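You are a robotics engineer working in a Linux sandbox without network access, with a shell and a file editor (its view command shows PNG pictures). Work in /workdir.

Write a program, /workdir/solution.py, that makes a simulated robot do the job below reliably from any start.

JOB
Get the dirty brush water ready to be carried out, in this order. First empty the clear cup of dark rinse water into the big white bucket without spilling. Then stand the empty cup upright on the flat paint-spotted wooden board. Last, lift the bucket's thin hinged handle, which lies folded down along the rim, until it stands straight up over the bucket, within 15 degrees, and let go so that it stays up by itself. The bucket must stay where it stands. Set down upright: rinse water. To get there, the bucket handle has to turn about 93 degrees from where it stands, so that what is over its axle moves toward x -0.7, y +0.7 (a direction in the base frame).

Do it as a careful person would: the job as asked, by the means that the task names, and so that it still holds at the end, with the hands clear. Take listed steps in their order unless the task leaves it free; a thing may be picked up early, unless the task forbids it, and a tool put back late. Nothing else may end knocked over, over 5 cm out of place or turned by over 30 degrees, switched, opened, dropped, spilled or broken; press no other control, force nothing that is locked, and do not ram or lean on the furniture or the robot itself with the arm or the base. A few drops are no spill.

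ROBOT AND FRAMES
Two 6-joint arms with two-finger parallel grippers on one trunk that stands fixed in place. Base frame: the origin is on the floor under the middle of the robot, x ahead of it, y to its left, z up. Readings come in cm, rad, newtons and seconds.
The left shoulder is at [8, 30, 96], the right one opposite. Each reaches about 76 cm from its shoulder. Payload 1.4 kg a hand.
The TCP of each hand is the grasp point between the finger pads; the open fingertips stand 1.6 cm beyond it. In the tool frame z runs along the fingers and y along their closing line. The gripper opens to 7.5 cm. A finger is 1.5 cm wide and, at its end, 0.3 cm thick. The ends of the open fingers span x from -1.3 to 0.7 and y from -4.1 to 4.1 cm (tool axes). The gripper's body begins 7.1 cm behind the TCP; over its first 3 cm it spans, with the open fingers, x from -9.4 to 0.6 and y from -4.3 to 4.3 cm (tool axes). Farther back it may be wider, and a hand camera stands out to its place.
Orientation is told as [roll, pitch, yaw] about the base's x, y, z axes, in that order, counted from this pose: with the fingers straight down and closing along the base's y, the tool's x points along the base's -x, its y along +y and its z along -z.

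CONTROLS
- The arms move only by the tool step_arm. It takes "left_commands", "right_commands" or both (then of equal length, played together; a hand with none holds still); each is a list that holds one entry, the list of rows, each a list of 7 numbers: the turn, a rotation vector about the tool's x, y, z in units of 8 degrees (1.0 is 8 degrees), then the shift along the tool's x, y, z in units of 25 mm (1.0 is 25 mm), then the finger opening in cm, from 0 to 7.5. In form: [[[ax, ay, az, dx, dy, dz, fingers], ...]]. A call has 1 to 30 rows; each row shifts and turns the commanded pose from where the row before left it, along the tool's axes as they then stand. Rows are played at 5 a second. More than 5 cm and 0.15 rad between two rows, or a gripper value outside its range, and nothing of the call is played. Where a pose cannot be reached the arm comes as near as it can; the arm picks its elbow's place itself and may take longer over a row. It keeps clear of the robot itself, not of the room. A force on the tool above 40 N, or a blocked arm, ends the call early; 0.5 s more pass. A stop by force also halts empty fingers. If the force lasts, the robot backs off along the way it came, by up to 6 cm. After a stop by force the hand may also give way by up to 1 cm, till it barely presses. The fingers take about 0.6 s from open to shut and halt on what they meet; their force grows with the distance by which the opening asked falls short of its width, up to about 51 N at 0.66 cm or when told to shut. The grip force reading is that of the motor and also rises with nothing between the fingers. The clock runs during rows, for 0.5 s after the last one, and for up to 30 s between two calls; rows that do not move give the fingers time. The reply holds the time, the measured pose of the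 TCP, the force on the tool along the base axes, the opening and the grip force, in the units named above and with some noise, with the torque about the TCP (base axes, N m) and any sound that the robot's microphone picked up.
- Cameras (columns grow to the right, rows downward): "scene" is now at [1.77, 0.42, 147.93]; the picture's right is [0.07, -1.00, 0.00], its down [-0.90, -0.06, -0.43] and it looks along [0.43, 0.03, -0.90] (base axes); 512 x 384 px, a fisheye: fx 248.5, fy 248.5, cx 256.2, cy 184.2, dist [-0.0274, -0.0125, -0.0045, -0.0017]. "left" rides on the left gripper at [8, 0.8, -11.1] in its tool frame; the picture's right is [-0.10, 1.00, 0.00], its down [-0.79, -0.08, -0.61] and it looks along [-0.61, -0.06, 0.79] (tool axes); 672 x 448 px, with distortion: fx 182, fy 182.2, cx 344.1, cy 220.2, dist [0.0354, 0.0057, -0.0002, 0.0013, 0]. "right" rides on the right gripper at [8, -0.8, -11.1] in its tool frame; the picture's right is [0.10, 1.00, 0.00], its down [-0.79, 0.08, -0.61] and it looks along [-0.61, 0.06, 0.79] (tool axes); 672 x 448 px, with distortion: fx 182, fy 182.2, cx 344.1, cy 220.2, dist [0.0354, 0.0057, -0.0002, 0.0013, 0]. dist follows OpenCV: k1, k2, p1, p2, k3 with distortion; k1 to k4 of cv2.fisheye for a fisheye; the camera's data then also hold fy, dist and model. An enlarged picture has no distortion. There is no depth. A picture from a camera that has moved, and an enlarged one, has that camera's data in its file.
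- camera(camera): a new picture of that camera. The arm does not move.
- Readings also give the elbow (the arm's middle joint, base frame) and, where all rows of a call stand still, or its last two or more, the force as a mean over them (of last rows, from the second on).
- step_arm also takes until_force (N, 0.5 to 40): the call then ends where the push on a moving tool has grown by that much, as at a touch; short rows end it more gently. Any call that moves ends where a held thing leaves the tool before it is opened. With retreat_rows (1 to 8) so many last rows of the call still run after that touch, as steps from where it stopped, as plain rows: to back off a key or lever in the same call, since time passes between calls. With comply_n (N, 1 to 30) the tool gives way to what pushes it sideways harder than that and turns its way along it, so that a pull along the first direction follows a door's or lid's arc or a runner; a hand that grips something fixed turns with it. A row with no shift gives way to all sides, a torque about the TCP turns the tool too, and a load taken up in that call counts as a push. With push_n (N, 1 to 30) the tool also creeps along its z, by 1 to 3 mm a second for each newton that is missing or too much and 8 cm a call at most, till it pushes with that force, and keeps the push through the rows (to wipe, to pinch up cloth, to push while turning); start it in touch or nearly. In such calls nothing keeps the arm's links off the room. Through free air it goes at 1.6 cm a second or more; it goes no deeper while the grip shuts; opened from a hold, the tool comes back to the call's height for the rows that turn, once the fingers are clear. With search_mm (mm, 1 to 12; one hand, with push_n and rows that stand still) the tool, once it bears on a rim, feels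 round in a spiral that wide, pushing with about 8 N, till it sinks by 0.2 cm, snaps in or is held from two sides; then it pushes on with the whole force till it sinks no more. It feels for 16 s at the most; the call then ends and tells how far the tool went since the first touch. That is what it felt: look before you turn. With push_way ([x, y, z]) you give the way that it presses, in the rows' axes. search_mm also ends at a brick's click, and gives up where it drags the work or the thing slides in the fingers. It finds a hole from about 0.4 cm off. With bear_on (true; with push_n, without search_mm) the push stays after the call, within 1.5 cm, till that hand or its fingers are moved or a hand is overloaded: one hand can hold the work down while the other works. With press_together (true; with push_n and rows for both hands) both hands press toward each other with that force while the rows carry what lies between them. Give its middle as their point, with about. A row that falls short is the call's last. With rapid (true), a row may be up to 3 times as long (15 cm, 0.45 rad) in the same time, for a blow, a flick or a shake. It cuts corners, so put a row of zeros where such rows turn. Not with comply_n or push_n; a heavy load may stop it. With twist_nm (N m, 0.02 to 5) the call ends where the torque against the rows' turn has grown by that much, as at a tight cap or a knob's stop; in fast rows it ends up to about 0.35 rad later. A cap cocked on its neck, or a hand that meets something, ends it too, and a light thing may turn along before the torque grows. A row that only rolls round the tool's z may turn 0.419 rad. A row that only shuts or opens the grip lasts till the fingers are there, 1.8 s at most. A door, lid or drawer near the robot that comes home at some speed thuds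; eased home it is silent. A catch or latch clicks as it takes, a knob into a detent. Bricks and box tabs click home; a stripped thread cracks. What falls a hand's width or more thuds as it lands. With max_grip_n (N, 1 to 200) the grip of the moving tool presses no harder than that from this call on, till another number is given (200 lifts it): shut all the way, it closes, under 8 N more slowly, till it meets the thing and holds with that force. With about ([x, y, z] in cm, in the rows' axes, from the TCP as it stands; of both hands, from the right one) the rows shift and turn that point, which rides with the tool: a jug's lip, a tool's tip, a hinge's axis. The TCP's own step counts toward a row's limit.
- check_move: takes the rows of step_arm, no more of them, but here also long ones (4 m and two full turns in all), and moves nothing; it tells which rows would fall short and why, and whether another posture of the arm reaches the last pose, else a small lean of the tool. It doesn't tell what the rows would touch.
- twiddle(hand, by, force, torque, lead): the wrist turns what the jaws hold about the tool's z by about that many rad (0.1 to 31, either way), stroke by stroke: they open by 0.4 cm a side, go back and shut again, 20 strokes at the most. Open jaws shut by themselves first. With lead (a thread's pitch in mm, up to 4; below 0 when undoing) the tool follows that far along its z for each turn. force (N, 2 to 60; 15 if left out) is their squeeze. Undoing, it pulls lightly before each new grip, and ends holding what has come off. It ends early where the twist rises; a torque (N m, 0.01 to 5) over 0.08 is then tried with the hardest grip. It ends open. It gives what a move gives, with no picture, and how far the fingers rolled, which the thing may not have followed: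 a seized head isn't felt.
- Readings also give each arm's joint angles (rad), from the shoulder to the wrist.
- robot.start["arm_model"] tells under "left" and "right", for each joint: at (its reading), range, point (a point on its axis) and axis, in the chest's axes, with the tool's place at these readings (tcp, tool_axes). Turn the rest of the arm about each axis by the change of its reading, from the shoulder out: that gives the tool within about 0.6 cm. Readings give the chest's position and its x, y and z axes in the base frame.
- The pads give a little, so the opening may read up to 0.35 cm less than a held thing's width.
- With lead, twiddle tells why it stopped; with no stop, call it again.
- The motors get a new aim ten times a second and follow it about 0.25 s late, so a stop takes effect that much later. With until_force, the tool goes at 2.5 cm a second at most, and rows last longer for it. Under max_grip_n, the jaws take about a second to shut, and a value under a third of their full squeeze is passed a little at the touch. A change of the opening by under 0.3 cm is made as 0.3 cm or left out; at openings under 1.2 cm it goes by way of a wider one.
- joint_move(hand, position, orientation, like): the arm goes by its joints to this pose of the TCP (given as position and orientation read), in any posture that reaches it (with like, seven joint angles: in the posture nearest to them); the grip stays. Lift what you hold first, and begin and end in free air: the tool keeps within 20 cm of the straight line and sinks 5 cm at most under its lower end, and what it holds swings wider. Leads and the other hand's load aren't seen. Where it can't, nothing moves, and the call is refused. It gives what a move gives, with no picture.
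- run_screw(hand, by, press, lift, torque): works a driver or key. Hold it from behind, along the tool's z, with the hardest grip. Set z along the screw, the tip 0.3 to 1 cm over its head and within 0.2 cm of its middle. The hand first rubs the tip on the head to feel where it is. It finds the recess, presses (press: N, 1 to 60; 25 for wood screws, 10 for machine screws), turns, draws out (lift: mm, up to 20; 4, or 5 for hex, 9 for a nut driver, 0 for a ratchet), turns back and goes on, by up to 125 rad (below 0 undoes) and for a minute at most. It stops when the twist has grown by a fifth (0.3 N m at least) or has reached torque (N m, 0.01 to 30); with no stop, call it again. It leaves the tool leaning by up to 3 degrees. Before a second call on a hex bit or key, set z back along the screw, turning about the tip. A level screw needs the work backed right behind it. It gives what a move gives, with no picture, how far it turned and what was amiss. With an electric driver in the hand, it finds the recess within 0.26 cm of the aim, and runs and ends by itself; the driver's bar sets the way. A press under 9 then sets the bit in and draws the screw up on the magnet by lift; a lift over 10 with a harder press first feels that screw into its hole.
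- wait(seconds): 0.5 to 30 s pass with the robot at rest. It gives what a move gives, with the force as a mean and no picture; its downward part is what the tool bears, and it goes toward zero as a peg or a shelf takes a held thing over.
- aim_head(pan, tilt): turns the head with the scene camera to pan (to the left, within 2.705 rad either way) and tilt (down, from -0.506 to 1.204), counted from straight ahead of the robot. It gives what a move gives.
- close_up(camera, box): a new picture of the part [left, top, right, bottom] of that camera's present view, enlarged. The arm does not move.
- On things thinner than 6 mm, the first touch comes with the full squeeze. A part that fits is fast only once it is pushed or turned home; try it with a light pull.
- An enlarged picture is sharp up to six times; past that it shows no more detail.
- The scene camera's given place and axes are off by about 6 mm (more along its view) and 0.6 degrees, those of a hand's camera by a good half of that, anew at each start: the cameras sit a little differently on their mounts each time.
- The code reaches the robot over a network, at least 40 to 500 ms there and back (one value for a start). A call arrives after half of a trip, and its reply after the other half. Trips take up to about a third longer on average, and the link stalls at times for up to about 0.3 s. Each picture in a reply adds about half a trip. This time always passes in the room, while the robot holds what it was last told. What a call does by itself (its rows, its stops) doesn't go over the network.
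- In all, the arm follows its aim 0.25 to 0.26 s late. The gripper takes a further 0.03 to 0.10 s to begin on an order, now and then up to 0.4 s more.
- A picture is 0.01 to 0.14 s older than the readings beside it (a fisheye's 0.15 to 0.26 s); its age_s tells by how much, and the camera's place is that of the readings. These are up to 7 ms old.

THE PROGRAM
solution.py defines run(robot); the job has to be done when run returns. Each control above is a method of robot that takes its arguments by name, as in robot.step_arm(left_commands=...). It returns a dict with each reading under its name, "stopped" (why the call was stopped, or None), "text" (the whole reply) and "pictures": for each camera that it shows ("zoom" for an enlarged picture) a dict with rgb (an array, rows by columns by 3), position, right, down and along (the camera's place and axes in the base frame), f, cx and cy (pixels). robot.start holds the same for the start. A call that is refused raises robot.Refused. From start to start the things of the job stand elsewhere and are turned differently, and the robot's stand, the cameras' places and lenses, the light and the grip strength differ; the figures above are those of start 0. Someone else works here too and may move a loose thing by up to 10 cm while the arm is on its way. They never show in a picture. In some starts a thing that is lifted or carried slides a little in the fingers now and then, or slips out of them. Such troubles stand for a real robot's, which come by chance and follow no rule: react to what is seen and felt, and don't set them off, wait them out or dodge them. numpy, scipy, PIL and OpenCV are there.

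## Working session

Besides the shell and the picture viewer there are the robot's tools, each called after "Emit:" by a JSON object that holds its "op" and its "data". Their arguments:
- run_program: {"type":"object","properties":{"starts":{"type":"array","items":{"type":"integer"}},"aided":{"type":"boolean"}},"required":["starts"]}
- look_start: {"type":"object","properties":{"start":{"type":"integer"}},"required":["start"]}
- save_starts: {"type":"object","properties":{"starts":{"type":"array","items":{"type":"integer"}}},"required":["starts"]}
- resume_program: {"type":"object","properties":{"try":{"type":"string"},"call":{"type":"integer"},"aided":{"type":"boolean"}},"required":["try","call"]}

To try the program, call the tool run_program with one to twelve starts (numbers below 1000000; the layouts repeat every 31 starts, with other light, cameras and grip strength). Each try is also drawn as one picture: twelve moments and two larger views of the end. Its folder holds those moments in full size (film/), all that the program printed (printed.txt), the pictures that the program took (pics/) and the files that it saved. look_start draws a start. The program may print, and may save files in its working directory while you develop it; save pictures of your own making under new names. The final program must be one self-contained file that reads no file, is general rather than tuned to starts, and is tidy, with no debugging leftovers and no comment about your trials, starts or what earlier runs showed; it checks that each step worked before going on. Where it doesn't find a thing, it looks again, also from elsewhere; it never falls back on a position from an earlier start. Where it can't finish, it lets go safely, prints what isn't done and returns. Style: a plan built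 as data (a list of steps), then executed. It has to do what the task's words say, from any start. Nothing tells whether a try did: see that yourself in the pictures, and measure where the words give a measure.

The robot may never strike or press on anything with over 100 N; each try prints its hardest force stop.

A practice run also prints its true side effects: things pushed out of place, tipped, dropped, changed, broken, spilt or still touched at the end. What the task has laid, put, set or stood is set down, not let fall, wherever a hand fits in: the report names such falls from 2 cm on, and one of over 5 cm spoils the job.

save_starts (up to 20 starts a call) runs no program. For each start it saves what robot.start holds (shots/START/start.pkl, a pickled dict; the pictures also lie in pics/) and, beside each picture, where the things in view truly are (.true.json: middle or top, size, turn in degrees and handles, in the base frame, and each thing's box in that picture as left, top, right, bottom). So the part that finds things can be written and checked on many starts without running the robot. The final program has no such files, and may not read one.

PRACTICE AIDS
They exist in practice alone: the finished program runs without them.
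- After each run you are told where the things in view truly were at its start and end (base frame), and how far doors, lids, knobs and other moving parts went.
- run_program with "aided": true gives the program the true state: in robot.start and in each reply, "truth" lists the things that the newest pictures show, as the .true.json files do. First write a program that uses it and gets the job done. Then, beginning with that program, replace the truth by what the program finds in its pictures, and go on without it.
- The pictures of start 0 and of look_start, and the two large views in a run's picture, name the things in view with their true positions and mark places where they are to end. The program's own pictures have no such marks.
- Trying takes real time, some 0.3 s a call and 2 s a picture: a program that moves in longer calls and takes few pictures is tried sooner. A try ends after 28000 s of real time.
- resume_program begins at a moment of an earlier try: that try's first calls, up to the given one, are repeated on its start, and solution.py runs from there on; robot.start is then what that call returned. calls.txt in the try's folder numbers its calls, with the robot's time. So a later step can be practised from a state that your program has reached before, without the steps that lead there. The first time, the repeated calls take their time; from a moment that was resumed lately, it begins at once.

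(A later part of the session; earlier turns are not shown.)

View /workdir/v/a.png

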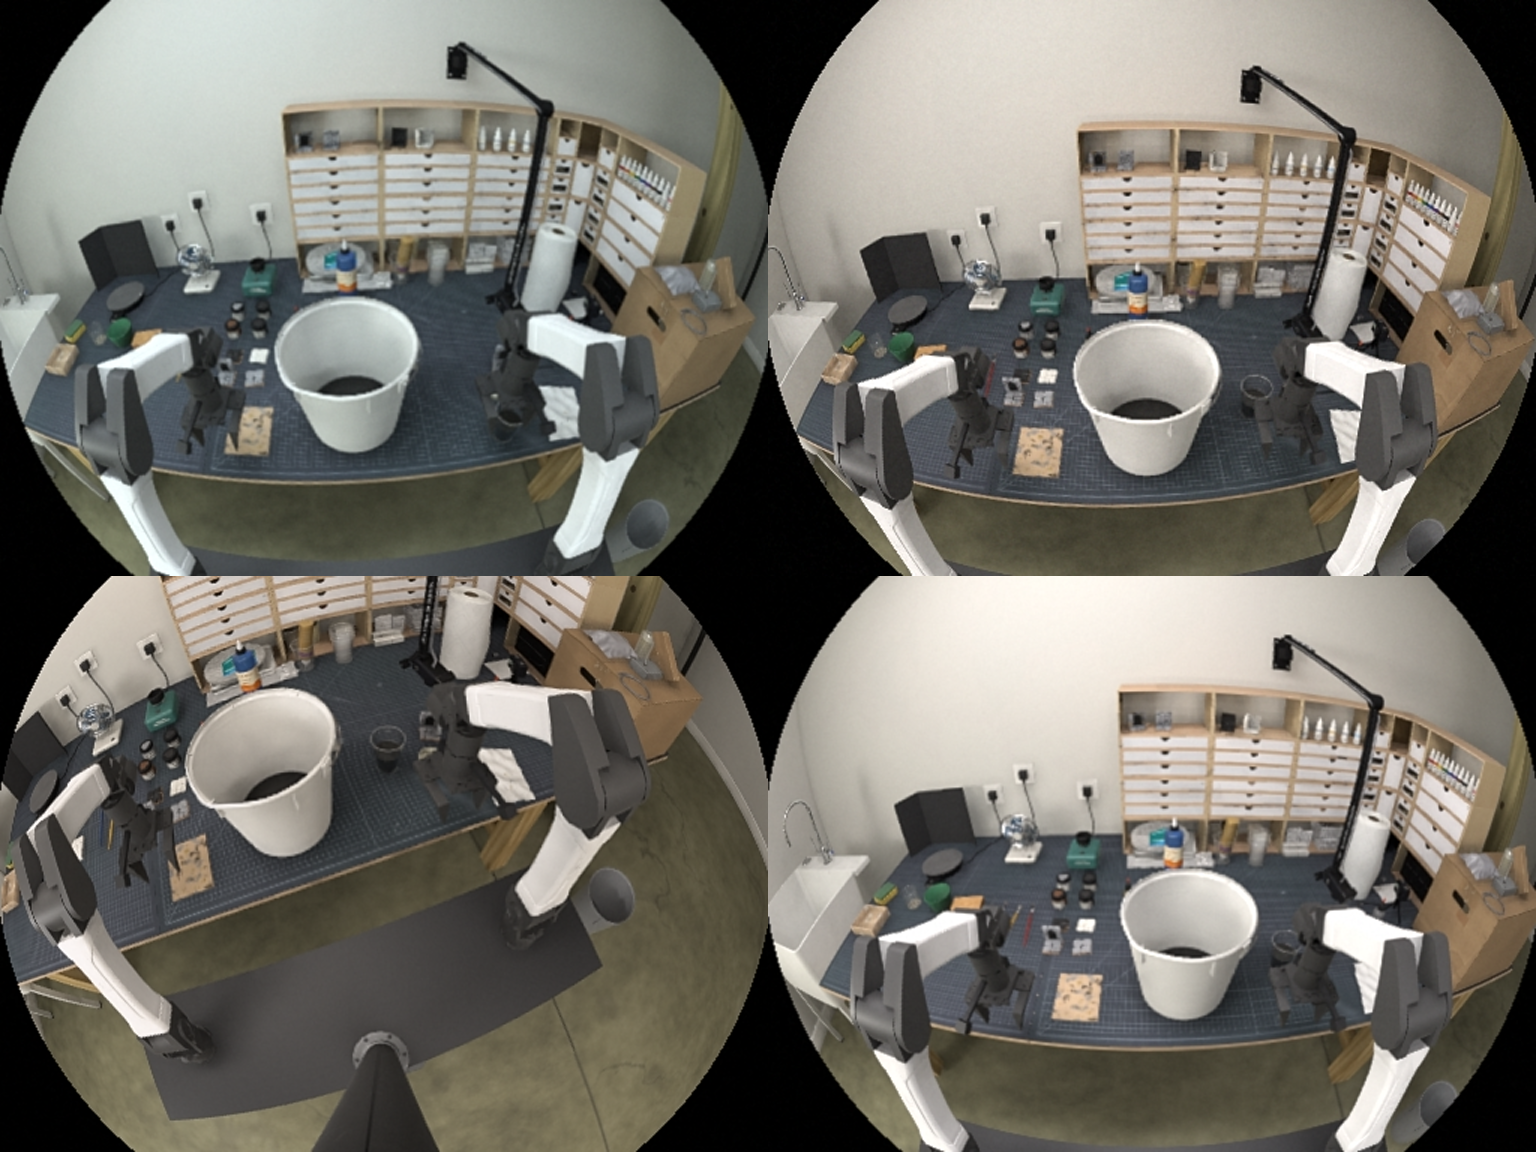

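```bash
cd /workdir; cat > solution.py <<'EOF'
import numpy as np, cv2, pickle
def proj(p,P):
    d=np.asarray(P,float)-p['position']; x,y,z=d@p['right'],d@p['down'],d@p['along']
    r=np.hypot(x,y); t=np.arctan2(r,z); k=p['dist']; td=t*(1+k[0]*t**2+k[1]*t**4+k[2]*t**6+k[3]*t**8)
    return np.array([p['cx']+p['f']*td*x/r,p['cy']+p['fy']*td*y/r])
def run(robot):
    r=robot.aim_head(pan=0.0,tilt=0.85)
    print(r['text'], r.keys(), r['pictures'].keys())
    r=robot.camera(camera='scene'); p=r['pictures']['scene']
    print(r['text'])
    T={t['name']:t for t in r['truth']}
    b=np.array(T['bucket']['centre'])
    for P,h in [(T['rinse water cup']['centre'],32),(b+[0,0,4],64),(b+[9,9,11],32),(b+[-9,-9,11],32),(b+[9,-9,11],32),(b+[4.6,-36,13],40),(np.array(r.get('left_position',robot.start['left_position']))+[0,0,8],50)]:
        u=proj(p,P)
        z=robot.close_up(camera='scene',box=[int(u[0]-h*4/3),int(u[1]-h),int(u[0]+h*4/3),int(u[1]+h)])
        q=z['pictures']['zoom']; print(z['text'],{k:(v if k!='rgb' else v.shape) for k,v in q.items()})
EOF
```

```text
(no output)
```

Emit:
{"op": "run_program", "data": {"starts": [0], "aided": true}}

```text
start 0: the program ran to its end; ended at 3 s after 9 calls; force stops 0; side effects: none; picture: runs/003_start0/film.png
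truly, at the start (base frame, cm): rinse water cup middle [54.4, -31.5, 81.0], turned -99.0 degrees; bucket middle [60.0, 2.0, 89.2], turned 45.0 degrees; drying board middle [56.0, 28.0, 76.3], turned 0.0 degrees; bucket handle middle [69.4, -7.4, 99.8], turned to 93.0 degrees (shut 93.0, open -93.0); used paper towel middle [52.5, -51.0, 76.4], its own corners [[61.8, -47.1, 76.9], [45.2, -44.5, 76.0], [43.3, -55.1, 76.4], [59.8, -57.6, 76.3]], 100% lying open; grey floor tile middle [73.0, 29.0, 76.4], turned -85.0 degrees; single doorway tile middle [73.0, 37.5, 78.9], turned -90.0 degrees; coiled steel cable middle [50.3, -82.0, 105.7]; palette lid middle [62.9, -35.3, 76.9], turned -90.0 degrees; fine paint brush middle [68.8, -51.0, 76.3], turned 86.0 degrees; overhead camera middle [64.6, -34.0, 102.7], turned to -35.0 degrees (shut -35.0, open 35.0); castle grey paint bottle cap middle [74.5, -59.5, 87.5], turned -150.0 degrees; bare floor tile middle [81.5, 29.0, 76.3], turned -93.0 degrees; castle grey paint bottle middle [74.5, -59.5, 81.2], turned -150.0 degrees; corner doorway tile middle [71.5, -39.2, 78.9], turned 160.0 degrees; primed floor tile middle [81.5, 37.0, 76.4], turned -89.0 degrees
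truly, at the end (base frame, cm): rinse water cup middle [54.4, -31.5, 81.0], turned -99.0 degrees; bucket middle [60.0, 2.0, 89.2], turned 45.0 degrees; drying board middle [56.0, 28.0, 76.3], turned 0.0 degrees; bucket handle middle [69.4, -7.4, 99.8], turned to 93.0 degrees (shut 93.0, open -93.0); used paper towel middle [52.5, -51.0, 76.4], its own corners [[61.8, -47.1, 76.9], [45.2, -44.5, 76.0], [43.3, -55.1, 76.4], [59.8, -57.6, 76.3]], 100% lying open; grey floor tile middle [73.0, 29.0, 76.4], turned -85.0 degrees; single doorway tile middle [73.0, 37.5, 78.9], turned -90.0 degrees; coiled steel cable middle [50.3, -82.0, 105.7]; palette lid middle [62.9, -35.3, 76.9], turned -90.0 degrees; fine paint brush middle [68.8, -51.0, 76.3], turned 86.0 degrees; overhead camera middle [64.6, -34.0, 102.7], turned to -35.0 degrees (shut -35.0, open 35.0); bare floor tile middle [81.5, 29.0, 76.3], turned -93.0 degrees; castle grey paint bottle middle [74.5, -59.5, 81.2], turned -150.0 degrees; corner doorway tile middle [71.5, -39.2, 78.9], turned 160.0 degrees; primed floor tile middle [81.5, 37.0, 76.4], turned -89.0 degrees
truly, parts that move: bucket handle turns from 93 (shut) to -93 (open) degrees: 93 at the start, 93 to 93 on the way, 93 at the end; overhead camera turns from -35 (shut) to 35 (open) degrees: -35 at the start, -35 to -35 on the way, -35 at the end
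left_elbow', 'right_position', 'right_orientation', 'right_ft_force', 'right_torque', 'right_opening', 'right_finger_force', 'right_joint angles', 'right_elbow', 'chest position', 'chest axes', 'head pan, tilt', 'truth', 'pictures']) dict_keys([])
taken
4.97 times; it has an f, cx and cy of its own {'position': array([  3.61,   0.  , 149.96]), 'right': array([ 4.e-04, -1.e+00,  0.e+00]), 'down': array([-7.506e-01, -3.000e-04, -6.607e-01]), 'along': array([ 6.607e-01,  3.000e-04, -7.506e-01]), 'f': 1235.6, 'cx': -221.0, 'cy': 143.4, 'age_s': 0.215, 'rgb': (512, 512, 3)}
2.74 times; it has an f, cx and cy of its own {'position': array([  3.61,   0.  , 149.96]), 'right': array([ 4.e-04, -1.e+00,  0.e+00]), 'down': array([-7.506e-01, -3.000e-04, -6.607e-01]), 'along': array([ 6.607e-01,  3.000e-04, -7.506e-01]), 'f': 682.1, 'cx': 277.9, 'cy': 303.6, 'age_s': 0.218, 'rgb': (512, 512, 3)}
5.60 times; it has an f, cx and cy of its own {'position': array([  3.61,   0.  , 149.96]), 'right': array([ 4.e-04, -1.e+00,  0.e+00]), 'down': array([-7.506e-01, -3.000e-04, -6.607e-01]), 'along': array([ 6.607e-01,  3.000e-04, -7.506e-01]), 'f': 1391.2, 'cx': 460.6, 'cy': 549.5, 'age_s': 0.221, 'rgb': (512, 512, 3)}
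5.76 times; it has an f, cx and cy of its own {'position': array([  3.61,   0.  , 149.96]), 'right': array([ 4.e-04, -1.e+00,  0.e+00]), 'down': array([-7.506e-01, -3.000e-04, -6.607e-01]), 'along': array([ 6.607e-01,  3.000e-04, -7.506e-01]), 'f': 1430.3, 'cx': 106.1, 'cy': 317.4, 'age_s': 0.191, 'rgb': (512, 512, 3)}
5.61 times; it has an f, cx and cy of its own {'position': array([  3.61,   0.  , 149.96]), 'right': array([ 4.e-04, -1.e+00,  0.e+00]), 'down': array([-7.506e-01, -3.000e-04, -6.607e-01]), 'along': array([ 6.607e-01,  3.000e-04, -7.506e-01]), 'f': 1393.3, 'cx': 129.8, 'cy': 547.2, 'age_s': 0.213, 'rgb': (512, 512, 3)}
3.55 times; it has an f, cx and cy of its own {'position': array([  3.61,   0.  , 149.96]), 'right': array([ 4.e-04, -1.e+00,  0.e+00]), 'down': array([-7.506e-01, -3.000e-04, -6.607e-01]), 'along': array([ 6.607e-01,  3.000e-04, -7.506e-01]), 'f': 881.5, 'cx': -175.9, 'cy': 445.1, 'age_s': 0.206, 'rgb': (512, 512, 3)}
2.74 times; it has an f, cx and cy of its own {'position': array([  3.61,   0.  , 149.96]), 'right': array([ 4.e-04, -1.e+00,  0.e+00]), 'down': array([-7.506e-01, -3.000e-04, -6.607e-01]), 'along': array([ 6.607e-01,  3.000e-04, -7.506e-01]), 'f': 681.1, 'cx': 629.0, 'cy': 150.4, 'age_s': 0.209, 'rgb': (512, 512, 3)}
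```

```bash
cd /workdir; ls runs/003_start0 runs/003_start0/*/; cat runs/003_start0/calls.txt; cat > mont.py <<'EOF'
import sys,cv2,numpy as np
def mont(ims,cols,w,out):
    ims=[cv2.imread(i) if isinstance(i,str) else i for i in ims]
    ims=[cv2.resize(i,(w,int(round(i.shape[0]*w/i.shape[1]))),interpolation=cv2.INTER_AREA if i.shape[1]>w else cv2.INTER_CUBIC) for i in ims]
    rows=[]
    for k in range(0,len(ims),cols):
        r=ims[k:k+cols]; h=max(i.shape[0] for i in r)
        r=[np.pad(i,((0,h-i.shape[0]),(0,0),(0,0))) for i in r]+[np.zeros((h,w,3),np.uint8)]*(cols-len(r))
        rows.append(np.hstack(r))
    cv2.imwrite(out,np.vstack(rows))
if __name__=='__main__':
    mont(sys.argv[4:],int(sys.argv[2]),int(sys.argv[3]),sys.argv[1])
EOF
python3 mont.py v/a.png 3 512 $(ls runs/003_start0/pics/*zoom*.png | head -6)
```

```text
runs/003_start0:
calls.txt
film
film.png
pics
printed.txt
solution.py

runs/003_start0/film/:
00_0s.png
01_0s.png
02_0s.png
03_1s.png
04_1s.png
05_1s.png
06_1s.png
07_1s.png
08_1s.png
09_3s.png
10_3s.png
11_3s.png

runs/003_start0/pics/:
000_left.json
000_left.png
000_right.json
000_right.png
000_scene.json
000_scene.png
002_scene.json
002_scene.png
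003_zoom.json
003_zoom.png
004_zoom.json
004_zoom.png
005_zoom.json
005_zoom.png
006_zoom.json
006_zoom.png
007_zoom.json
007_zoom.png
008_zoom.json
008_zoom.png
009_zoom.json
009_zoom.png
1 1.3 s aim_head
2 1.4 s camera
3 1.6 s close_up
4 1.8 s close_up
5 1.9 s close_up
6 2.1 s close_up
7 2.3 s close_up
8 2.5 s close_up
9 2.6 s close_up
```

View /workdir/v/a.png

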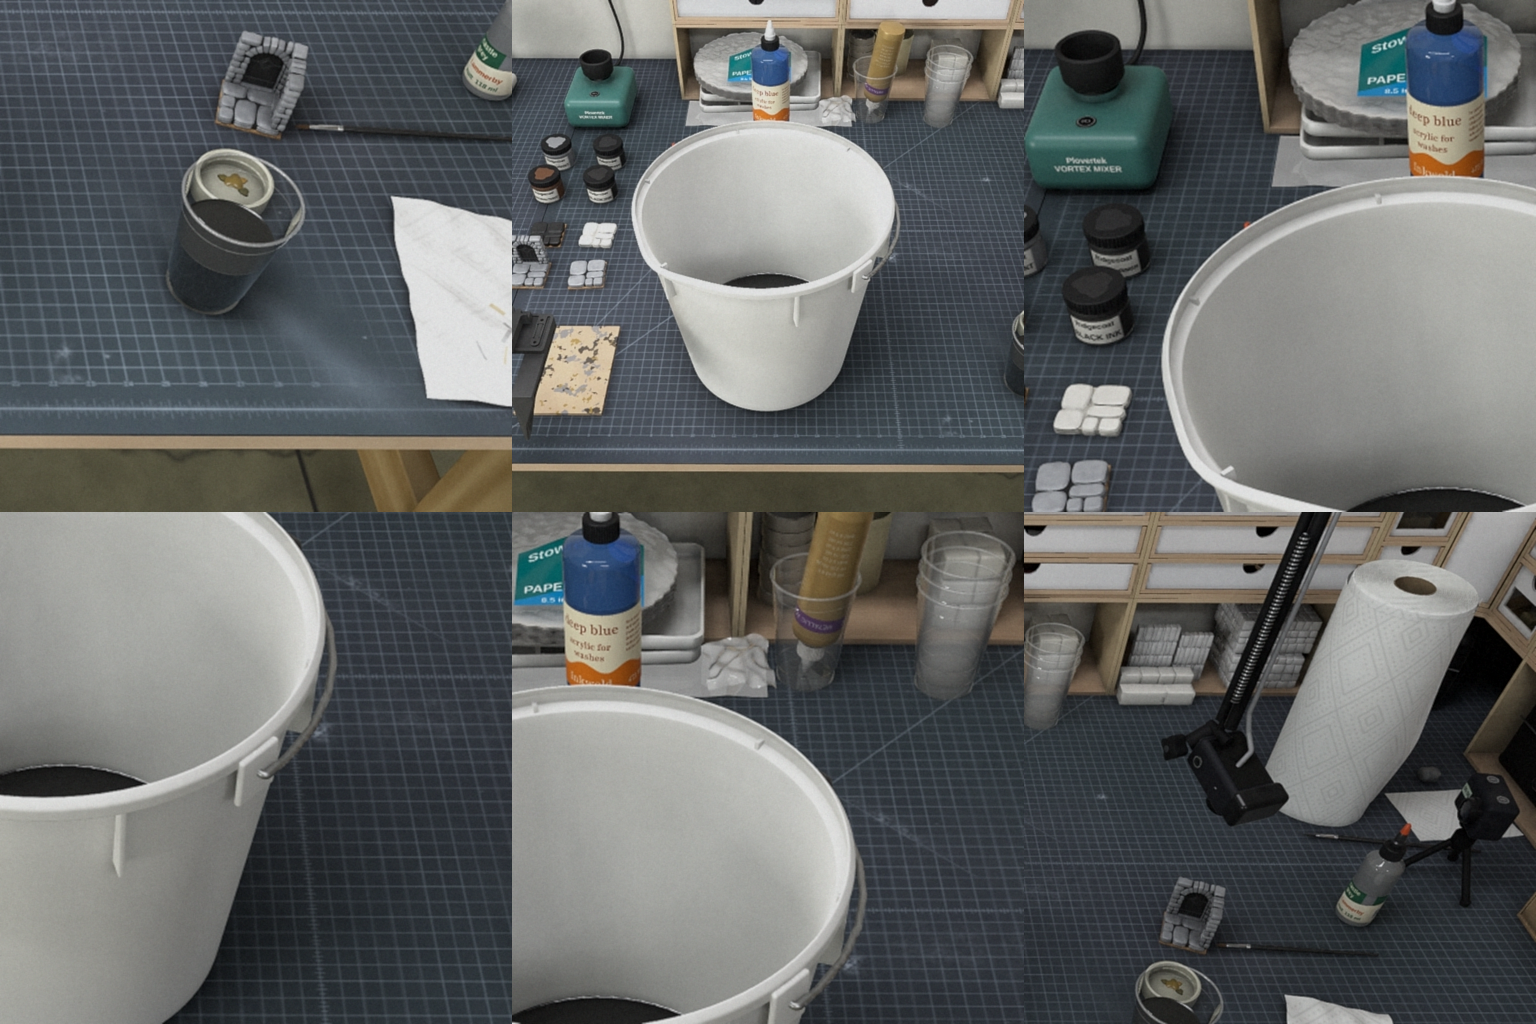

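View /workdir/runs/003_start0/film.png

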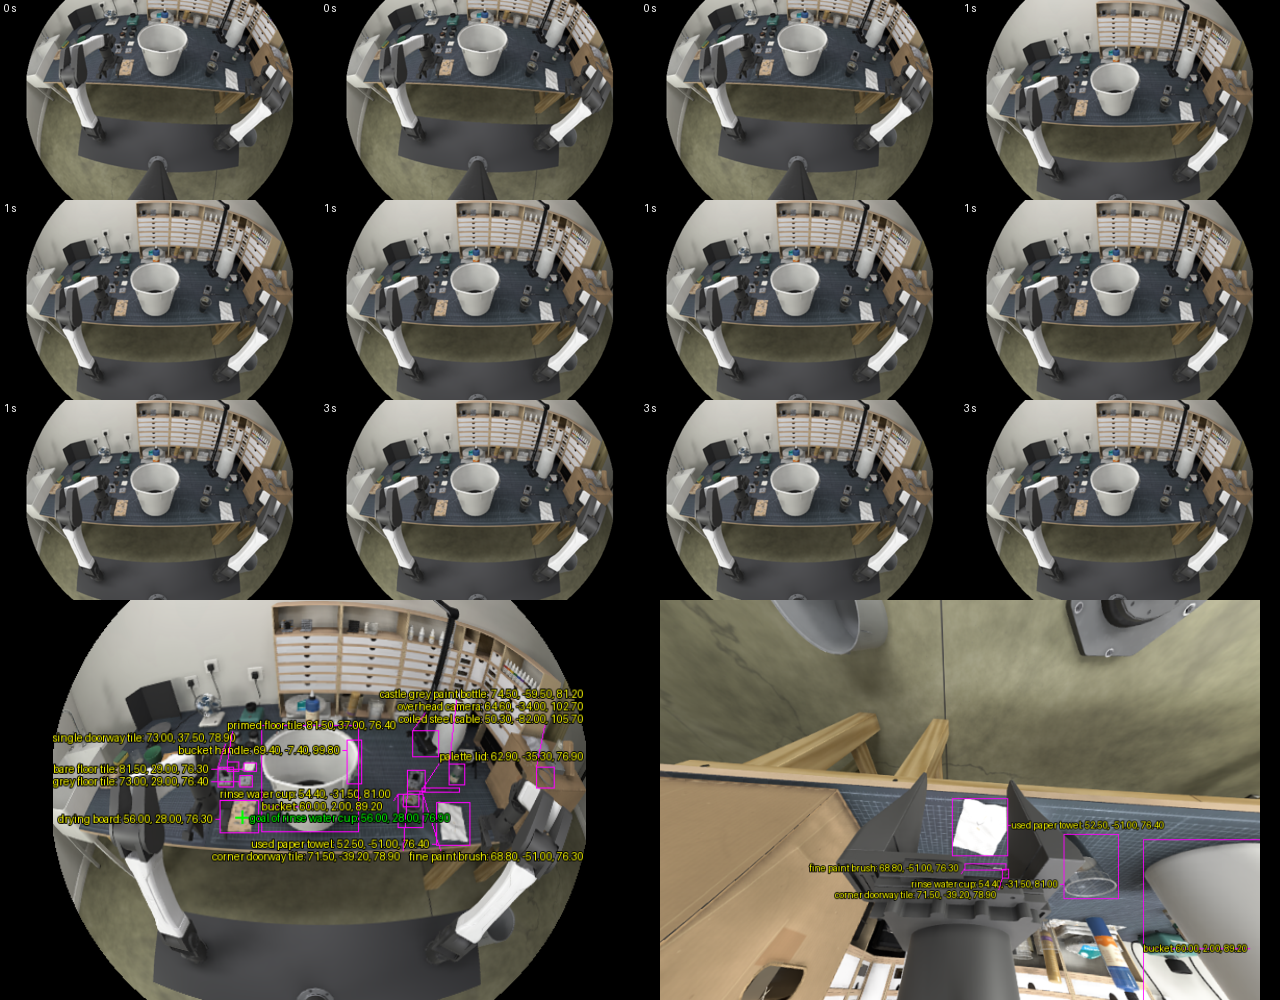

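```bash
cd /workdir; cat > kin.py <<'EOF'
import numpy as np
from scipy.spatial.transform import Rotation as Rot
HOME=np.diag([-1.,1.,-1.])
def rv(v): return Rot.from_rotvec(v).as_matrix()
def ori2R(o): return Rot.from_euler('xyz',o).as_matrix()@HOME
def R2ori(R): return Rot.from_matrix(R@HOME.T).as_euler('xyz')
IDX=[0,1,3,4,5,6]
class Model:
    def __init__(s,start,side):
        m=start['arm_model'][side]; c=np.array(start['chest position']); A=np.array(start['chest axes']).T
        s.at=np.array(m['at'])[IDX]; s.rng=np.array(m['range'])[IDX]
        s.pt=np.array(m['point'])[IDX]@A.T+c; s.ax=np.array(m['axis'])[IDX]@A.T
        s.ax/=np.linalg.norm(s.ax,axis=1)[:,None]
        s.tcp=A@np.array(m['tcp'])+c; s.R=Rot.from_matrix(A@np.array(m['tool_axes']).T).as_matrix()
    def fk(s,q):
        R=np.eye(3); t=np.zeros(3); P=[];Ax=[]
        Rs=Rot.from_rotvec(s.ax*(q-s.at)[:,None]).as_matrix()
        for i in range(6):
            P.append(R@s.pt[i]+t); Ax.append(R@s.ax[i])
            t=t+R@(s.pt[i]-Rs[i]@s.pt[i]); R=R@Rs[i]
        return R@s.tcp+t,R@s.R,np.array(P),np.array(Ax)
    def ik(s,p,R,q,n=60,margin=0.0):
        q=np.array(q,float)
        for _ in range(n):
            pp,RR,P,Ax=s.fk(q)
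            e=np.r_[p-pp,20*Rot.from_matrix(R@RR.T).as_rotvec()]
            if np.linalg.norm(e)<0.01: break
            J=np.vstack([np.cross(Ax,pp-P).T,20*Ax.T])
            dq=np.linalg.solve(J.T@J+1.0*np.eye(6),J.T@e)
            dq*=min(1,0.4/np.abs(dq).max())
            q=np.clip(q+dq,s.rng[:,0]+margin,s.rng[:,1]-margin)
        return q,np.linalg.norm(e)
def tool(yaw,pitch,roll=0):
    """fingers lean from straight down by pitch toward the heading yaw, then roll about the fingers"""
    d=np.radians
    return rv([0,0,d(yaw)])@rv([0,-d(pitch),0])@HOME@rv([0,0,d(roll)])
EOF
python3 -c "
from kin import *
import pickle
np.set_printoptions(precision=2,suppress=True)
d=pickle.load(open('shots/0/start.pkl','rb')); d2=pickle.load(open('shots/1/start.pkl','rb'))
for side in ['left','right']:
    m=Model(d,side)
    p,R,P,A=m.fk(np.array(d2[side+'_joint angles'])[IDX]); print(p,R2ori(R),d2[side+'_position'],d2[side+'_orientation'])
    p,R,P,A=m.fk(np.array([0,0,np.pi/2,0,np.pi/2,0])); print(p,R,P,A,sep='\n')
    print('in tool', (P-p)@R)
"
```

```text
[39.82 30.06 88.47] [ 0.01 -0.01 -0.01] [39.81, 29.99, 88.48] [0.007, -0.005, -0.009]
[ 56.54  30.02 123.99]
[[ 0. -0.  1.]
 [-0.  1.  0.]
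 [-1. -0.  0.]]
[[  6.    30.02  91.9 ]
 [  8.    30.02  95.99]
 [  8.    30.02 122.39]
 [ 32.5   30.02 128.39]
 [ 39.91  30.02 132.34]
 [ 43.43  30.02 128.39]]
[[ 0.  0. -1.]
 [-0.  1.  0.]
 [-0.  1. -0.]
 [-0.  1. -0.]
 [-0. -0.  1.]
 [-1. -0. -0.]]
in tool [[ 32.09   0.01 -50.54]
 [ 28.     0.   -48.54]
 [  1.6    0.01 -48.54]
 [ -4.41   0.   -24.04]
 [ -8.35   0.   -16.63]
 [ -4.4    0.   -13.11]]
[ 39.75 -29.72  88.42] [ 0.01 -0.    0.01] [39.77, -29.73, 88.43] [0.007, -0.004, 0.009]
[ 56.53 -29.99 123.99]
[[-0.  0.  1.]
 [ 0.  1. -0.]
 [-1.  0. -0.]]
[[  6.   -29.98  91.9 ]
 [  8.   -29.98  95.99]
 [  8.   -29.98 122.39]
 [ 32.5  -29.98 128.39]
 [ 39.9  -29.99 132.34]
 [ 43.43 -29.98 128.39]]
[[ 0.  0.  1.]
 [ 0.  1.  0.]
 [ 0.  1. -0.]
 [ 0.  1. -0.]
 [-0. -0. -1.]
 [ 1. -0. -0.]]
in tool [[ 32.1   -0.   -50.52]
 [ 28.01  -0.   -48.52]
 [  1.61   0.   -48.53]
 [ -4.39   0.01 -24.03]
 [ -8.35  -0.   -16.63]
 [ -4.4    0.   -13.1 ]]
```

View /workdir/runs/003_start0/pics/009_zoom.png

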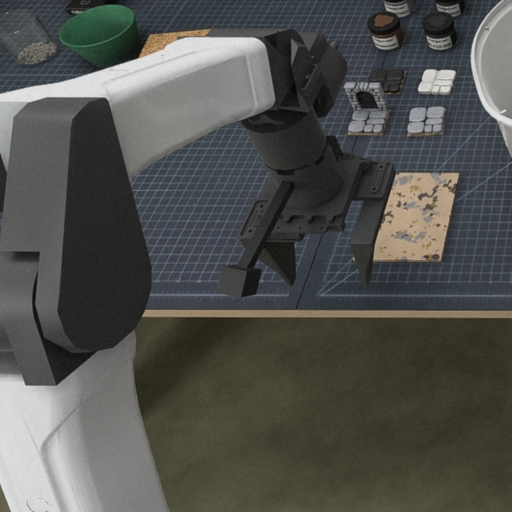

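```bash
cd /workdir; cat > devlib.py <<'EOF'
import cv2, pickle
np.set_printoptions(precision=2,suppress=True,linewidth=200)
def proj(p,P):
    d=np.asarray(P,float)-p['position']; x,y,z=d@p['right'],d@p['down'],d@p['along']
    if p.get('model')=='fisheye':
        r=np.hypot(x,y)+1e-9; t=np.arctan2(r,z); k=p['dist']; td=t*(1+k[0]*t**2+k[1]*t**4+k[2]*t**6+k[3]*t**8)
        a,b=td*x/r,td*y/r
    else:
        a,b=x/z,y/z
        if 'dist' in p:
            k=p['dist']; r2=a*a+b*b; g=1+k[0]*r2+k[1]*r2**2+k[4]*r2**3
            a,b=a*g+2*k[2]*a*b+k[3]*(r2+2*a*a),b*g+k[2]*(r2+2*b*b)+2*k[3]*a*b
    return np.stack([p['cx']+p['f']*a,p['cy']+p.get('fy',p['f'])*b],-1)
class Dev:
    def __init__(s,robot):
        s.r=robot; s.now=dict(robot.start); s.log=[]
    def call(s,name,**k):
        r=getattr(s.r,name)(**k); s.now.update(r); s.log.append((name,k,r)); return r
    def pose(s,h): return np.array(s.now[h+'_position']),ori2R(s.now[h+'_orientation'])
    def rep(s,h,tag='',p=None,R=None):
        a,A=s.pose(h); n=s.now
        print(tag,'t',n['clock'],'p',a,'' if p is None else f'err {a-p} rot {np.degrees(Rot.from_matrix(A@R.T).as_rotvec())}','F',n[h+'_ft_force'],'g',n[h+'_opening'],n[h+'_finger_force'],'q',np.array(n[h+'_joint angles'])[IDX],n['stopped'])
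    def path(s,h,way,g,step=2.0,ang=6,frm=None,**k):
        a,A=frm or s.pose(h); rows=[]
        for p,R in way:
            p=np.array(p,float); w=Rot.from_matrix(A.T@R).as_rotvec()
            n=max(1,int(np.ceil(max(np.linalg.norm(p-a)/step,np.degrees(np.linalg.norm(w))/ang))))
            for i in range(n):
                rows.append([*(np.degrees(w)/n/8),*((A@rv(w*i/n)).T@(p-a)/n/2.5),g])
            a,A=p,R
        for i in range(0,len(rows),30):
            r=s.call('step_arm',**{h+'_commands':[[list(map(float,x)) for x in rows[i:i+30]]]},**k)
            if r['stopped']: print(r['text']); break
        s.rep(h,'mv',a,A); return r
    def go(s,h,p,R,g,fix=0,**k):
        for i in range(1+fix): r=s.path(h,[(p,R)],g,**k)
        return r
    def grip(s,h,g,n=1,**k):
        r=s.call('step_arm',**{h+'_commands':[[[0,0,0,0,0,0,g]]*n]},**k); s.rep(h,'grip'); return r
    def cam(s,c): return s.call('camera',camera=c)['pictures'][c]
    def zoom(s,c,p,P,h):
        u=proj(p,P); H,W=p['rgb'].shape[:2]; u=np.clip(u,[h,h],[W-h,H-h])
        return s.call('close_up',camera=c,box=[int(u[0]-h),int(u[1]-h),int(u[0]+h),int(u[1]+h)])['pictures']['zoom']
    def truth(s): return {t['name']:t for t in s.now.get('truth',[])}
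    def save(s): pickle.dump(s.log,open('log.pkl','wb'))
EOF
cat > e1.py <<'EOF'
def run(robot):
    d=Dev(robot)
    try: main(d)
    finally: d.save()
def main(d):
    d.call('aim_head',pan=0.0,tilt=0.85)
    p=d.cam('scene'); T=d.truth(); b=np.array(T['bucket']['centre']); b[2]=100.5
    r=d.grip('left',7.5); print(r['text'],r['pictures'].keys())
    d.grip('left',7.5); d.grip('left',7.5)
    d.go('left',[35,30,108],tool(0,60),7.5,fix=2)
    d.go('left',[35,15,118],tool(-50,90),7.5,fix=1)
    P=np.array([30,-3,120.]); y=P-p['position']; y/=np.linalg.norm(y); z=np.array([0.35,-1,0.]); z-=y*(z@y); z/=np.linalg.norm(z)
    R=np.c_[np.cross(y,z),y,z]
    d.go('left',P,R,7.5,fix=1)
    a,A=d.pose('left'); d.zoom('scene',p,a-8*A[:,2],90)
    d.zoom('scene',p,a-2*A[:,2],45)
    d.go('left',P,R@rv([0,0,np.pi/2]),7.5,fix=1)
    a,A=d.pose('left'); d.zoom('scene',p,a-8*A[:,2],90)
    d.go('left',[30,25,118],tool(-20,90),7.5)
    u=np.array([1,1,0])/2**.5; w=np.array([1,-1,0])/2**.5
    d.go('right',[35,-35,102],tool(20,80),7.5)
    d.go('right',b-16*u+10.3*w+[0,0,-.5],tool(45,90,90),2.0,fix=2)
    q=d.cam('right'); a,A=d.pose('right')
    d.zoom('right',q,a+3*A[:,2],100)
    d.zoom('scene',p,a,60)
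    d.go('right',b-16*u+10.3*w+[0,0,12],tool(45,70,90),2.0,fix=0)
    d.go('right',b+0*u+12*w+[0,0,8],tool(25,45,90),7.5,fix=1)
    q=d.cam('right'); a,A=d.pose('right')
    d.zoom('right',q,b+14*w,100)
EOF
cat kin.py devlib.py e1.py > solution.py
python3 -c "
from kin import *
print(tool(45,90,90).round(2))"
```

```text
[[-0.71 -0.    0.71]
 [ 0.71  0.    0.71]
 [-0.    1.   -0.  ]]
```

Emit:
{"op": "run_program", "data": {"starts": [0], "aided": true}}

```text
start 0: the program ran to its end; ended at 39 s after 30 calls; force stops 0; side effects: none; picture: runs/004_start0/film.png
truly, at the start (base frame, cm): rinse water cup middle [54.4, -31.5, 81.0], turned -99.0 degrees; bucket middle [60.0, 2.0, 89.2], turned 45.0 degrees; drying board middle [56.0, 28.0, 76.3], turned 0.0 degrees; bucket handle middle [69.4, -7.4, 99.8], turned to 93.0 degrees (shut 93.0, open -93.0); used paper towel middle [52.5, -51.0, 76.4], its own corners [[61.8, -47.1, 76.9], [45.2, -44.5, 76.0], [43.3, -55.1, 76.4], [59.8, -57.6, 76.3]], 100% lying open; grey floor tile middle [73.0, 29.0, 76.4], turned -85.0 degrees; single doorway tile middle [73.0, 37.5, 78.9], turned -90.0 degrees; coiled steel cable middle [50.3, -82.0, 105.7]; palette lid middle [62.9, -35.3, 76.9], turned -90.0 degrees; fine paint brush middle [68.8, -51.0, 76.3], turned 86.0 degrees; overhead camera middle [64.6, -34.0, 102.7], turned to -35.0 degrees (shut -35.0, open 35.0); castle grey paint bottle cap middle [74.5, -59.5, 87.5], turned -150.0 degrees; bare floor tile middle [81.5, 29.0, 76.3], turned -93.0 degrees; castle grey paint bottle middle [74.5, -59.5, 81.2], turned -150.0 degrees; corner doorway tile middle [71.5, -39.2, 78.9], turned 160.0 degrees; primed floor tile middle [81.5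, 37.0, 76.4], turned -89.0 degrees
truly, at the end (base frame, cm): rinse water cup middle [54.4, -31.5, 81.0], turned -99.0 degrees; bucket middle [60.0, 2.0, 89.2], turned 45.0 degrees; drying board middle [56.0, 28.0, 76.3], turned 0.0 degrees; bucket handle middle [69.4, -7.4, 99.8], turned to 93.0 degrees (shut 93.0, open -93.0); overhead camera record key middle [66.3, -31.1, 103.5], slid to -0.0 (shut 0.0, open 0.2); overhead camera middle [64.6, -34.0, 102.7], turned to -35.0 degrees (shut -35.0, open 35.0); palette lid middle [62.9, -35.3, 76.9], turned -90.0 degrees; corner doorway tile middle [71.5, -39.2, 78.9], turned 160.0 degrees
truly, parts that move: bucket handle turns from 93 (shut) to -93 (open) degrees: 93 at the start, 93 to 93 on the way, 93 at the end; overhead camera turns from -35 (shut) to 35 (open) degrees: -35 at the start, -35 to -35 on the way, -35 at the end; overhead camera record key slides from 0 (shut) to 2 (open) mm: -0 at the start, -0 to -0 on the way, -0 at the end
 35.07  29.92 107.97] err [ 0.07 -0.08 -0.03] rot [-0.14  0.01 -0.25] F [3.2, -2.3, 2.5] g 7.49 0.1 q [-0.   -0.65  2.19  0.55  1.56  0.  ] None
mv t 8.4 p [ 34.98  30.08 107.94] err [-0.02  0.08 -0.06] rot [ 0.11 -0.1   0.2 ] F [2.3, -1.0, 3.6] g 7.49 0.1 q [ 0.   -0.65  2.19  0.55  1.57  0.  ] None
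mv t 11.0 p [ 34.92  15.24 117.8 ] err [-0.08  0.24 -0.2 ] rot [ 0.42 -0.28  0.38] F [-0.7, 1.0, -1.0] g 7.49 0.0 q [ 0.12 -0.64  2.25 -0.03  0.82 -0.01] None
mv t 11.9 p [ 34.9   14.97 117.7 ] err [-0.1  -0.03 -0.3 ] rot [ 0.15  0.16 -0.36] F [-1.4, 0.3, -2.6] g 7.49 0.0 q [ 0.12 -0.64  2.25 -0.04  0.81 -0.  ] None
mv t 14.7 p [ 29.89  -2.79 120.41] err [-0.11  0.21  0.41] rot [-0.22  0.    0.02] F [-4.7, 3.3, -2.8] g 7.49 0.0 q [ 0.56 -0.17  2.19 -0.79  0.75  1.13] None
mv t 15.5 p [ 30.09  -2.97 120.18] err [0.09 0.03 0.18] rot [-0.31 -0.15 -0.08] F [-1.5, 0.4, -0.6] g 7.49 0.1 q [ 0.56 -0.15  2.19 -0.81  0.75  1.13] None
mv t 19.5 p [ 30.14  -3.43 119.96] err [ 0.14 -0.43 -0.04] rot [ 0.16  0.04 -0.22] F [4.3, -1.6, 2.6] g 7.49 0.1 q [ 0.73 -0.33  2.28 -0.67  0.9  -0.51] None
mv t 20.3 p [ 29.98  -3.13 120.08] err [-0.02 -0.13  0.08] rot [-0.01 -0.11 -0.05] F [1.1, -2.1, 0.8] g 7.49 0.0 q [ 0.73 -0.35  2.29 -0.66  0.9  -0.51] None
mv t 24.1 p [ 29.94  25.09 117.4 ] err [-0.06  0.09 -0.6 ] rot [-0.01 -0.01  0.  ] F [0.2, -2.9, -3.7] g 7.49 0.1 q [-0.1  -1.05  2.33  0.28  1.12  0.  ] None
mv t 27.7 p [ 34.96 -35.24 102.12] err [-0.04 -0.24  0.12] rot [-0.34  0.32 -0.56] F [1.4, 0.7, 3.2] g 7.49 0.1 q [-0.63 -0.65  2.67 -0.14  0.63 -0.26] None
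mv t 31.6 p [ 55.63 -16.4  100.25] err [-0.34  0.2   0.25] rot [ 0.13 -0.13  0.6 ] F [-4.4, -0.5, 1.7] g 2.02 0.1 q [-0.03  0.57  2.04 -1.04  0.74  1.58] None
mv t 32.4 p [ 56.04 -16.47 100.17] err [0.07 0.13 0.17] rot [ 0.13 -0.29  0.19] F [-5.4, 0.4, 1.0] g 2.02 0.1 q [-0.03  0.58  2.03 -1.04  0.75  1.57] None
mv t 33.2 p [ 56.09 -16.59 100.17] err [0.12 0.01 0.17] rot [ 0.13 -0.29 -0.09] F [-0.5, 0.3, 0.6] g 2.02 0.0 q [-0.04  0.58  2.03 -1.04  0.75  1.57] None
mv t 35.8 p [ 56.29 -16.6  111.64] err [ 0.32 -0.   -0.86] rot [ 0.42  0.72 -0.2 ] F [-1.4, -0.7, -1.0] g 2.02 0.2 q [-0.02  0.33  1.49  0.24  0.83  1.24] None
mv t 37.8 p [ 64.69  -9.84 108.79] err [-3.8  -3.35  0.29] rot [ 3.84 -4.88  6.15] F [5.4, 0.7, 0.9] g 7.45 0.0 q [0.19 0.95 0.33 1.   1.28 1.36] None
mv t 38.6 p [ 64.94  -9.74 108.33] err [-3.55 -3.25 -0.17] rot [ 3.78 -4.78  6.15] F [5.3, -0.1, -0.1] g 7.45 0.1 q [0.19 0.96 0.33 0.99 1.28 1.36] None
```

```bash
cd /workdir; head -32 runs/004_start0/printed.txt | cut -c1-200; ls runs/004_start0 runs/004_start0/pics/*.png; python3 mont.py v/a.png 3 512 $(ls runs/004_start0/pics/*zoom*.png | head -6)
```

```text
grip t 2.3 p [39.94 30.21 88.49]  F [0.6, -0.1, -0.3] g 7.49 0.0 q [-0.    0.47  1.63  1.04  1.58 -0.  ] None
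clock: 2.3
left_position: [39.94, 30.21, 88.49]
left_orientation: [0.007, -0.011, -0.002]
left_ft_force: [0.6, -0.1, -0.3]
left_mean force: [0.24, -0.26, 0.44]
left_torque: [-0.03, -0.01, 0.0]
left_opening: 7.49
left_finger_force: 0.0
left_joint angles: [-0.002, 0.466, 0.0, 1.627, 1.038, 1.578, -0.003]
left_elbow: [19.89, 29.99, 119.62]
right_position: [32.15, -54.29, 88.64]
right_orientation: [-0.017, -0.004, -0.003]
right_ft_force: [-0.6, 1.2, -0.1]
right_mean force: [0.26, 0.19, 0.17]
right_torque: [-0.01, 0.01, 0.0]
right_opening: 7.49
right_finger_force: 0.1
right_joint angles: [-0.667, 0.489, 0.0, 1.588, 1.052, 1.583, -0.663]
right_elbow: [17.29, -38.9, 119.29]
left joints allow a turn about the tool's z of: [2.094, -2.094]
chest position: [-0.0, 0.02, 95.99]
chest axes: [[1.0, 0.0, 0.0], [0.0, 1.0, 0.0], [0.0, 0.0, 1.0]]
head pan, tilt: [-0.002, 0.852] dict_keys([])
grip t 3.1 p [39.94 30.21 88.49]  F [0.4, 0.6, 0.5] g 7.49 0.0 q [-0.    0.47  1.63  1.04  1.58 -0.  ] None
grip t 3.9 p [39.94 30.21 88.49]  F [0.2, 0.7, -0.1] g 7.49 0.2 q [-0.    0.47  1.63  1.04  1.58 -0.  ] None
mv t 6.8 p [ 34.98  29.91 108.16] err [-0.02 -0.09  0.16] rot [-0.15  0.64  0.15] F [1.6, 2.2, 2.9] g 7.49 0.0 q [ 0.   -0.64  2.17  0.57  1.58  0.01] None
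mv t 7.6 p [ 35.07  29.92 107.97] err [ 0.07 -0.08 -0.03] rot [-0.14  0.01 -0.25] F [3.2, -2.3, 2.5] g 7.49 0.1 q [-0.   -0.65  2.19  0.55  1.56  0.  ] None
mv t 8.4 p [ 34.98  30.08 107.94] err [-0.02  0.08 -0.06] rot [ 0.11 -0.1   0.2 ] F [2.3, -1.0, 3.6] g 7.49 0.1 q [ 0.   -0.65  2.19  0.55  1.57  0.  ] None
mv t 11.0 p [ 34.92  15.24 117.8 ] err [-0.08  0.24 -0.2 ] rot [ 0.42 -0.28  0.38] F [-0.7, 1.0, -1.0] g 7.49 0.0 q [ 0.12 -0.64  2.25 -0.03  0.82 -0.01] None
mv t 11.9 p [ 34.9   14.97 117.7 ] err [-0.1  -0.03 -0.3 ] rot [ 0.15  0.16 -0.36] F [-1.4, 0.3, -2.6] g 7.49 0.0 q [ 0.12 -0.64  2.25 -0.04  0.81 -0.  ] None
mv t 14.7 p [ 29.89  -2.79 120.41] err [-0.11  0.21  0.41] rot [-0.22  0.    0.02] F [-4.7, 3.3, -2.8] g 7.49 0.0 q [ 0.56 -0.17  2.19 -0.79  0.75  1.13] None
runs/004_start0/pics/000_left.png
runs/004_start0/pics/000_right.png
runs/004_start0/pics/000_scene.png
runs/004_start0/pics/002_scene.png
runs/004_start0/pics/015_zoom.png
runs/004_start0/pics/016_zoom.png
runs/004_start0/pics/020_zoom.png
runs/004_start0/pics/028_right.png
runs/004_start0/pics/029_zoom.png
runs/004_start0/pics/030_zoom.png
runs/004_start0/pics/035_right.png
runs/004_start0/pics/036_zoom.png

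runs/004_start0:
calls.txt
film
film.png
log.pkl
pics
printed.txt
solution.py
```

View /workdir/v/a.png

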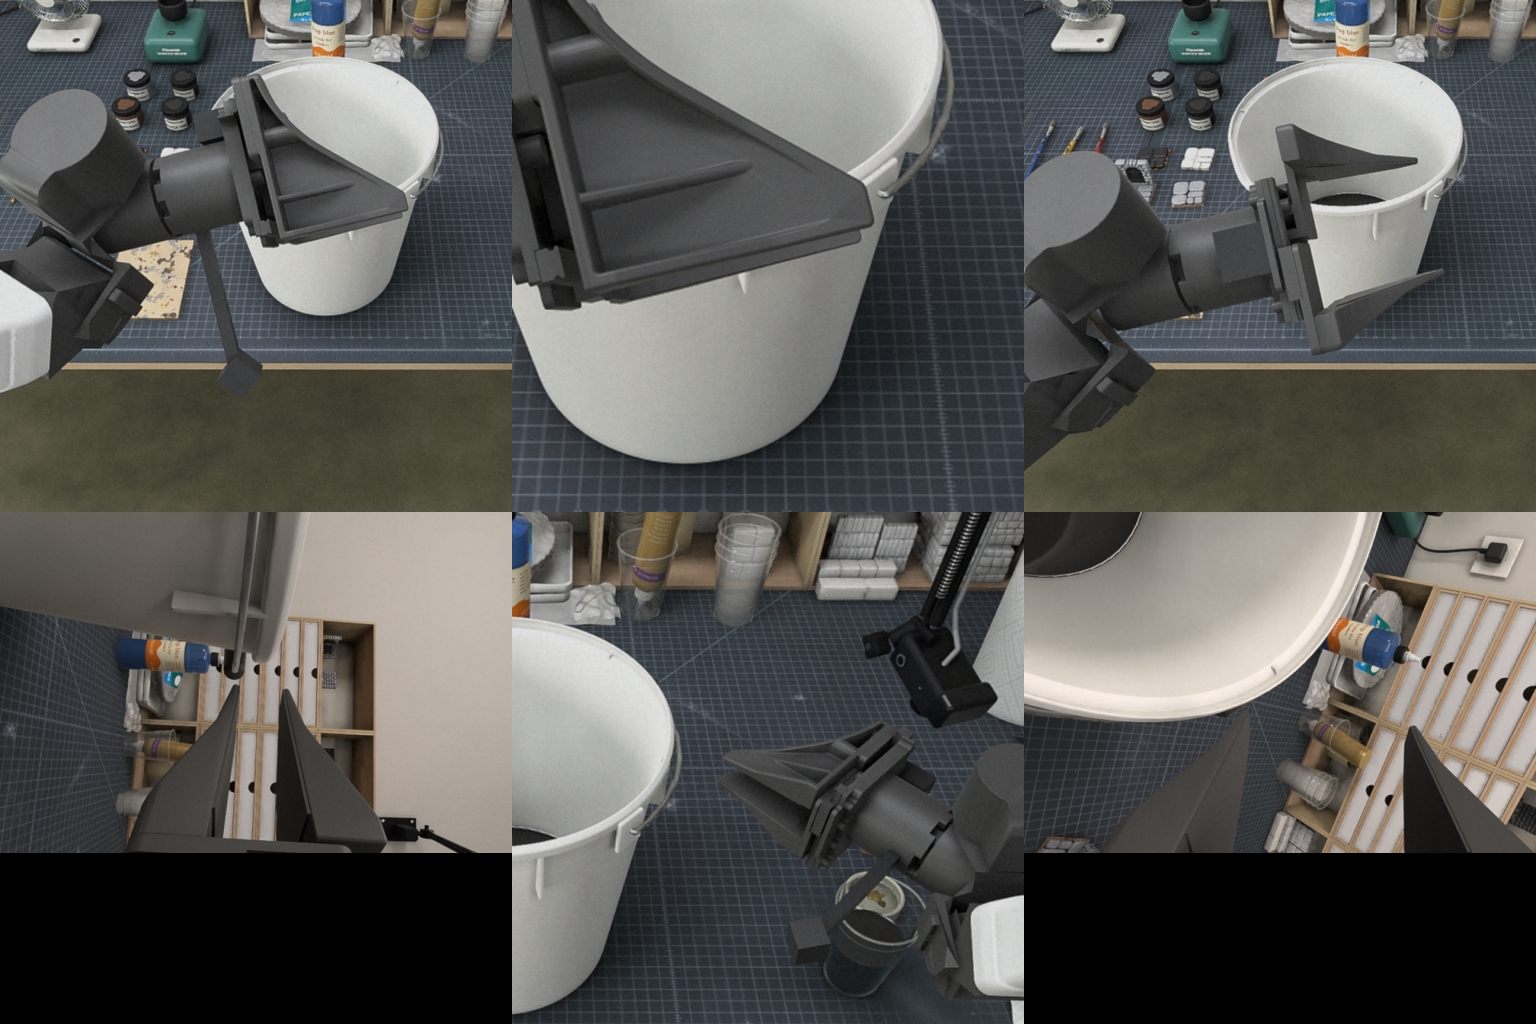

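```bash
cd /workdir; cat > ov.py <<'EOF'
import json,cv2,numpy as np,pickle
from kin import *
exec(open('devlib.py').read())
from mont import mont
def load(f):
    p=json.load(open(f.replace('.png','.json')))
    for k in ['position','right','down','along','dist']:
        if k in p: p[k]=np.array(p[k],float)
    p['rgb']=cv2.imread(f)[:,:,::-1].copy(); return p
def circ(c,r,n=120,a0=0,a1=2*np.pi):
    t=np.linspace(a0,a1,n); return np.array(c,float)+np.c_[r*np.cos(t),r*np.sin(t),0*t]
def draw(p,curves,box=None,k=2,gain=1.0,off=(0,0),grid=0):
    im=np.clip(p['rgb'][:,:,::-1]*gain,0,255).astype(np.uint8); x0=y0=0
    if box: x0,y0,x1,y1=box; im=im[y0:y1,x0:x1]
    im=cv2.resize(im,None,fx=k,fy=k,interpolation=cv2.INTER_CUBIC)
    cols=[(0,0,255),(0,255,0),(255,128,0),(0,255,255),(255,0,255),(255,255,0)]
    for i,c in enumerate(curves):
        c=np.atleast_2d(c)
        for u in (proj(p,c) if c.shape[1]==3 else c):
            if np.all(np.abs(u)<1e4): cv2.circle(im,(int((u[0]+off[0]-x0+.5)*k),int((u[1]+off[1]-y0+.5)*k)),1,cols[i%6],-1)
    if grid:
        for x in range(-(-x0//grid)*grid,x0+im.shape[1]//k,grid):
            cv2.putText(im,str(x),(int((x-x0)*k),10),0,0.35,(0,255,255))
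            for y in range(-(-y0//grid)*grid,y0+im.shape[0]//k,grid):
                cv2.circle(im,(int((x-x0+.5)*k),int((y-y0+.5)*k)),1,(0,255,255),-1)
                cv2.putText(im,str(y),(0,int((y-y0)*k)),0,0.35,(0,255,255))
    return im
EOF
python3 -c "
from ov import *
p=load('runs/003_start0/pics/003_zoom.png')
c=np.array([54.4,-31.5,76])
a=draw(p,[circ(c+[0,0,10],3.7,50),circ(c,2.6,40)],(140,130,330,330),4,1.6,grid=20)
p=load('runs/004_start0/pics/029_zoom.png'); print(p['rgb'].shape,p['f'])
b=draw(p,[],(200,0,440,270),3,1.4,grid=20)
mont([a,b],2,760,'v/a.png')
"
```

```text
(448, 672, 3) 413.5
```

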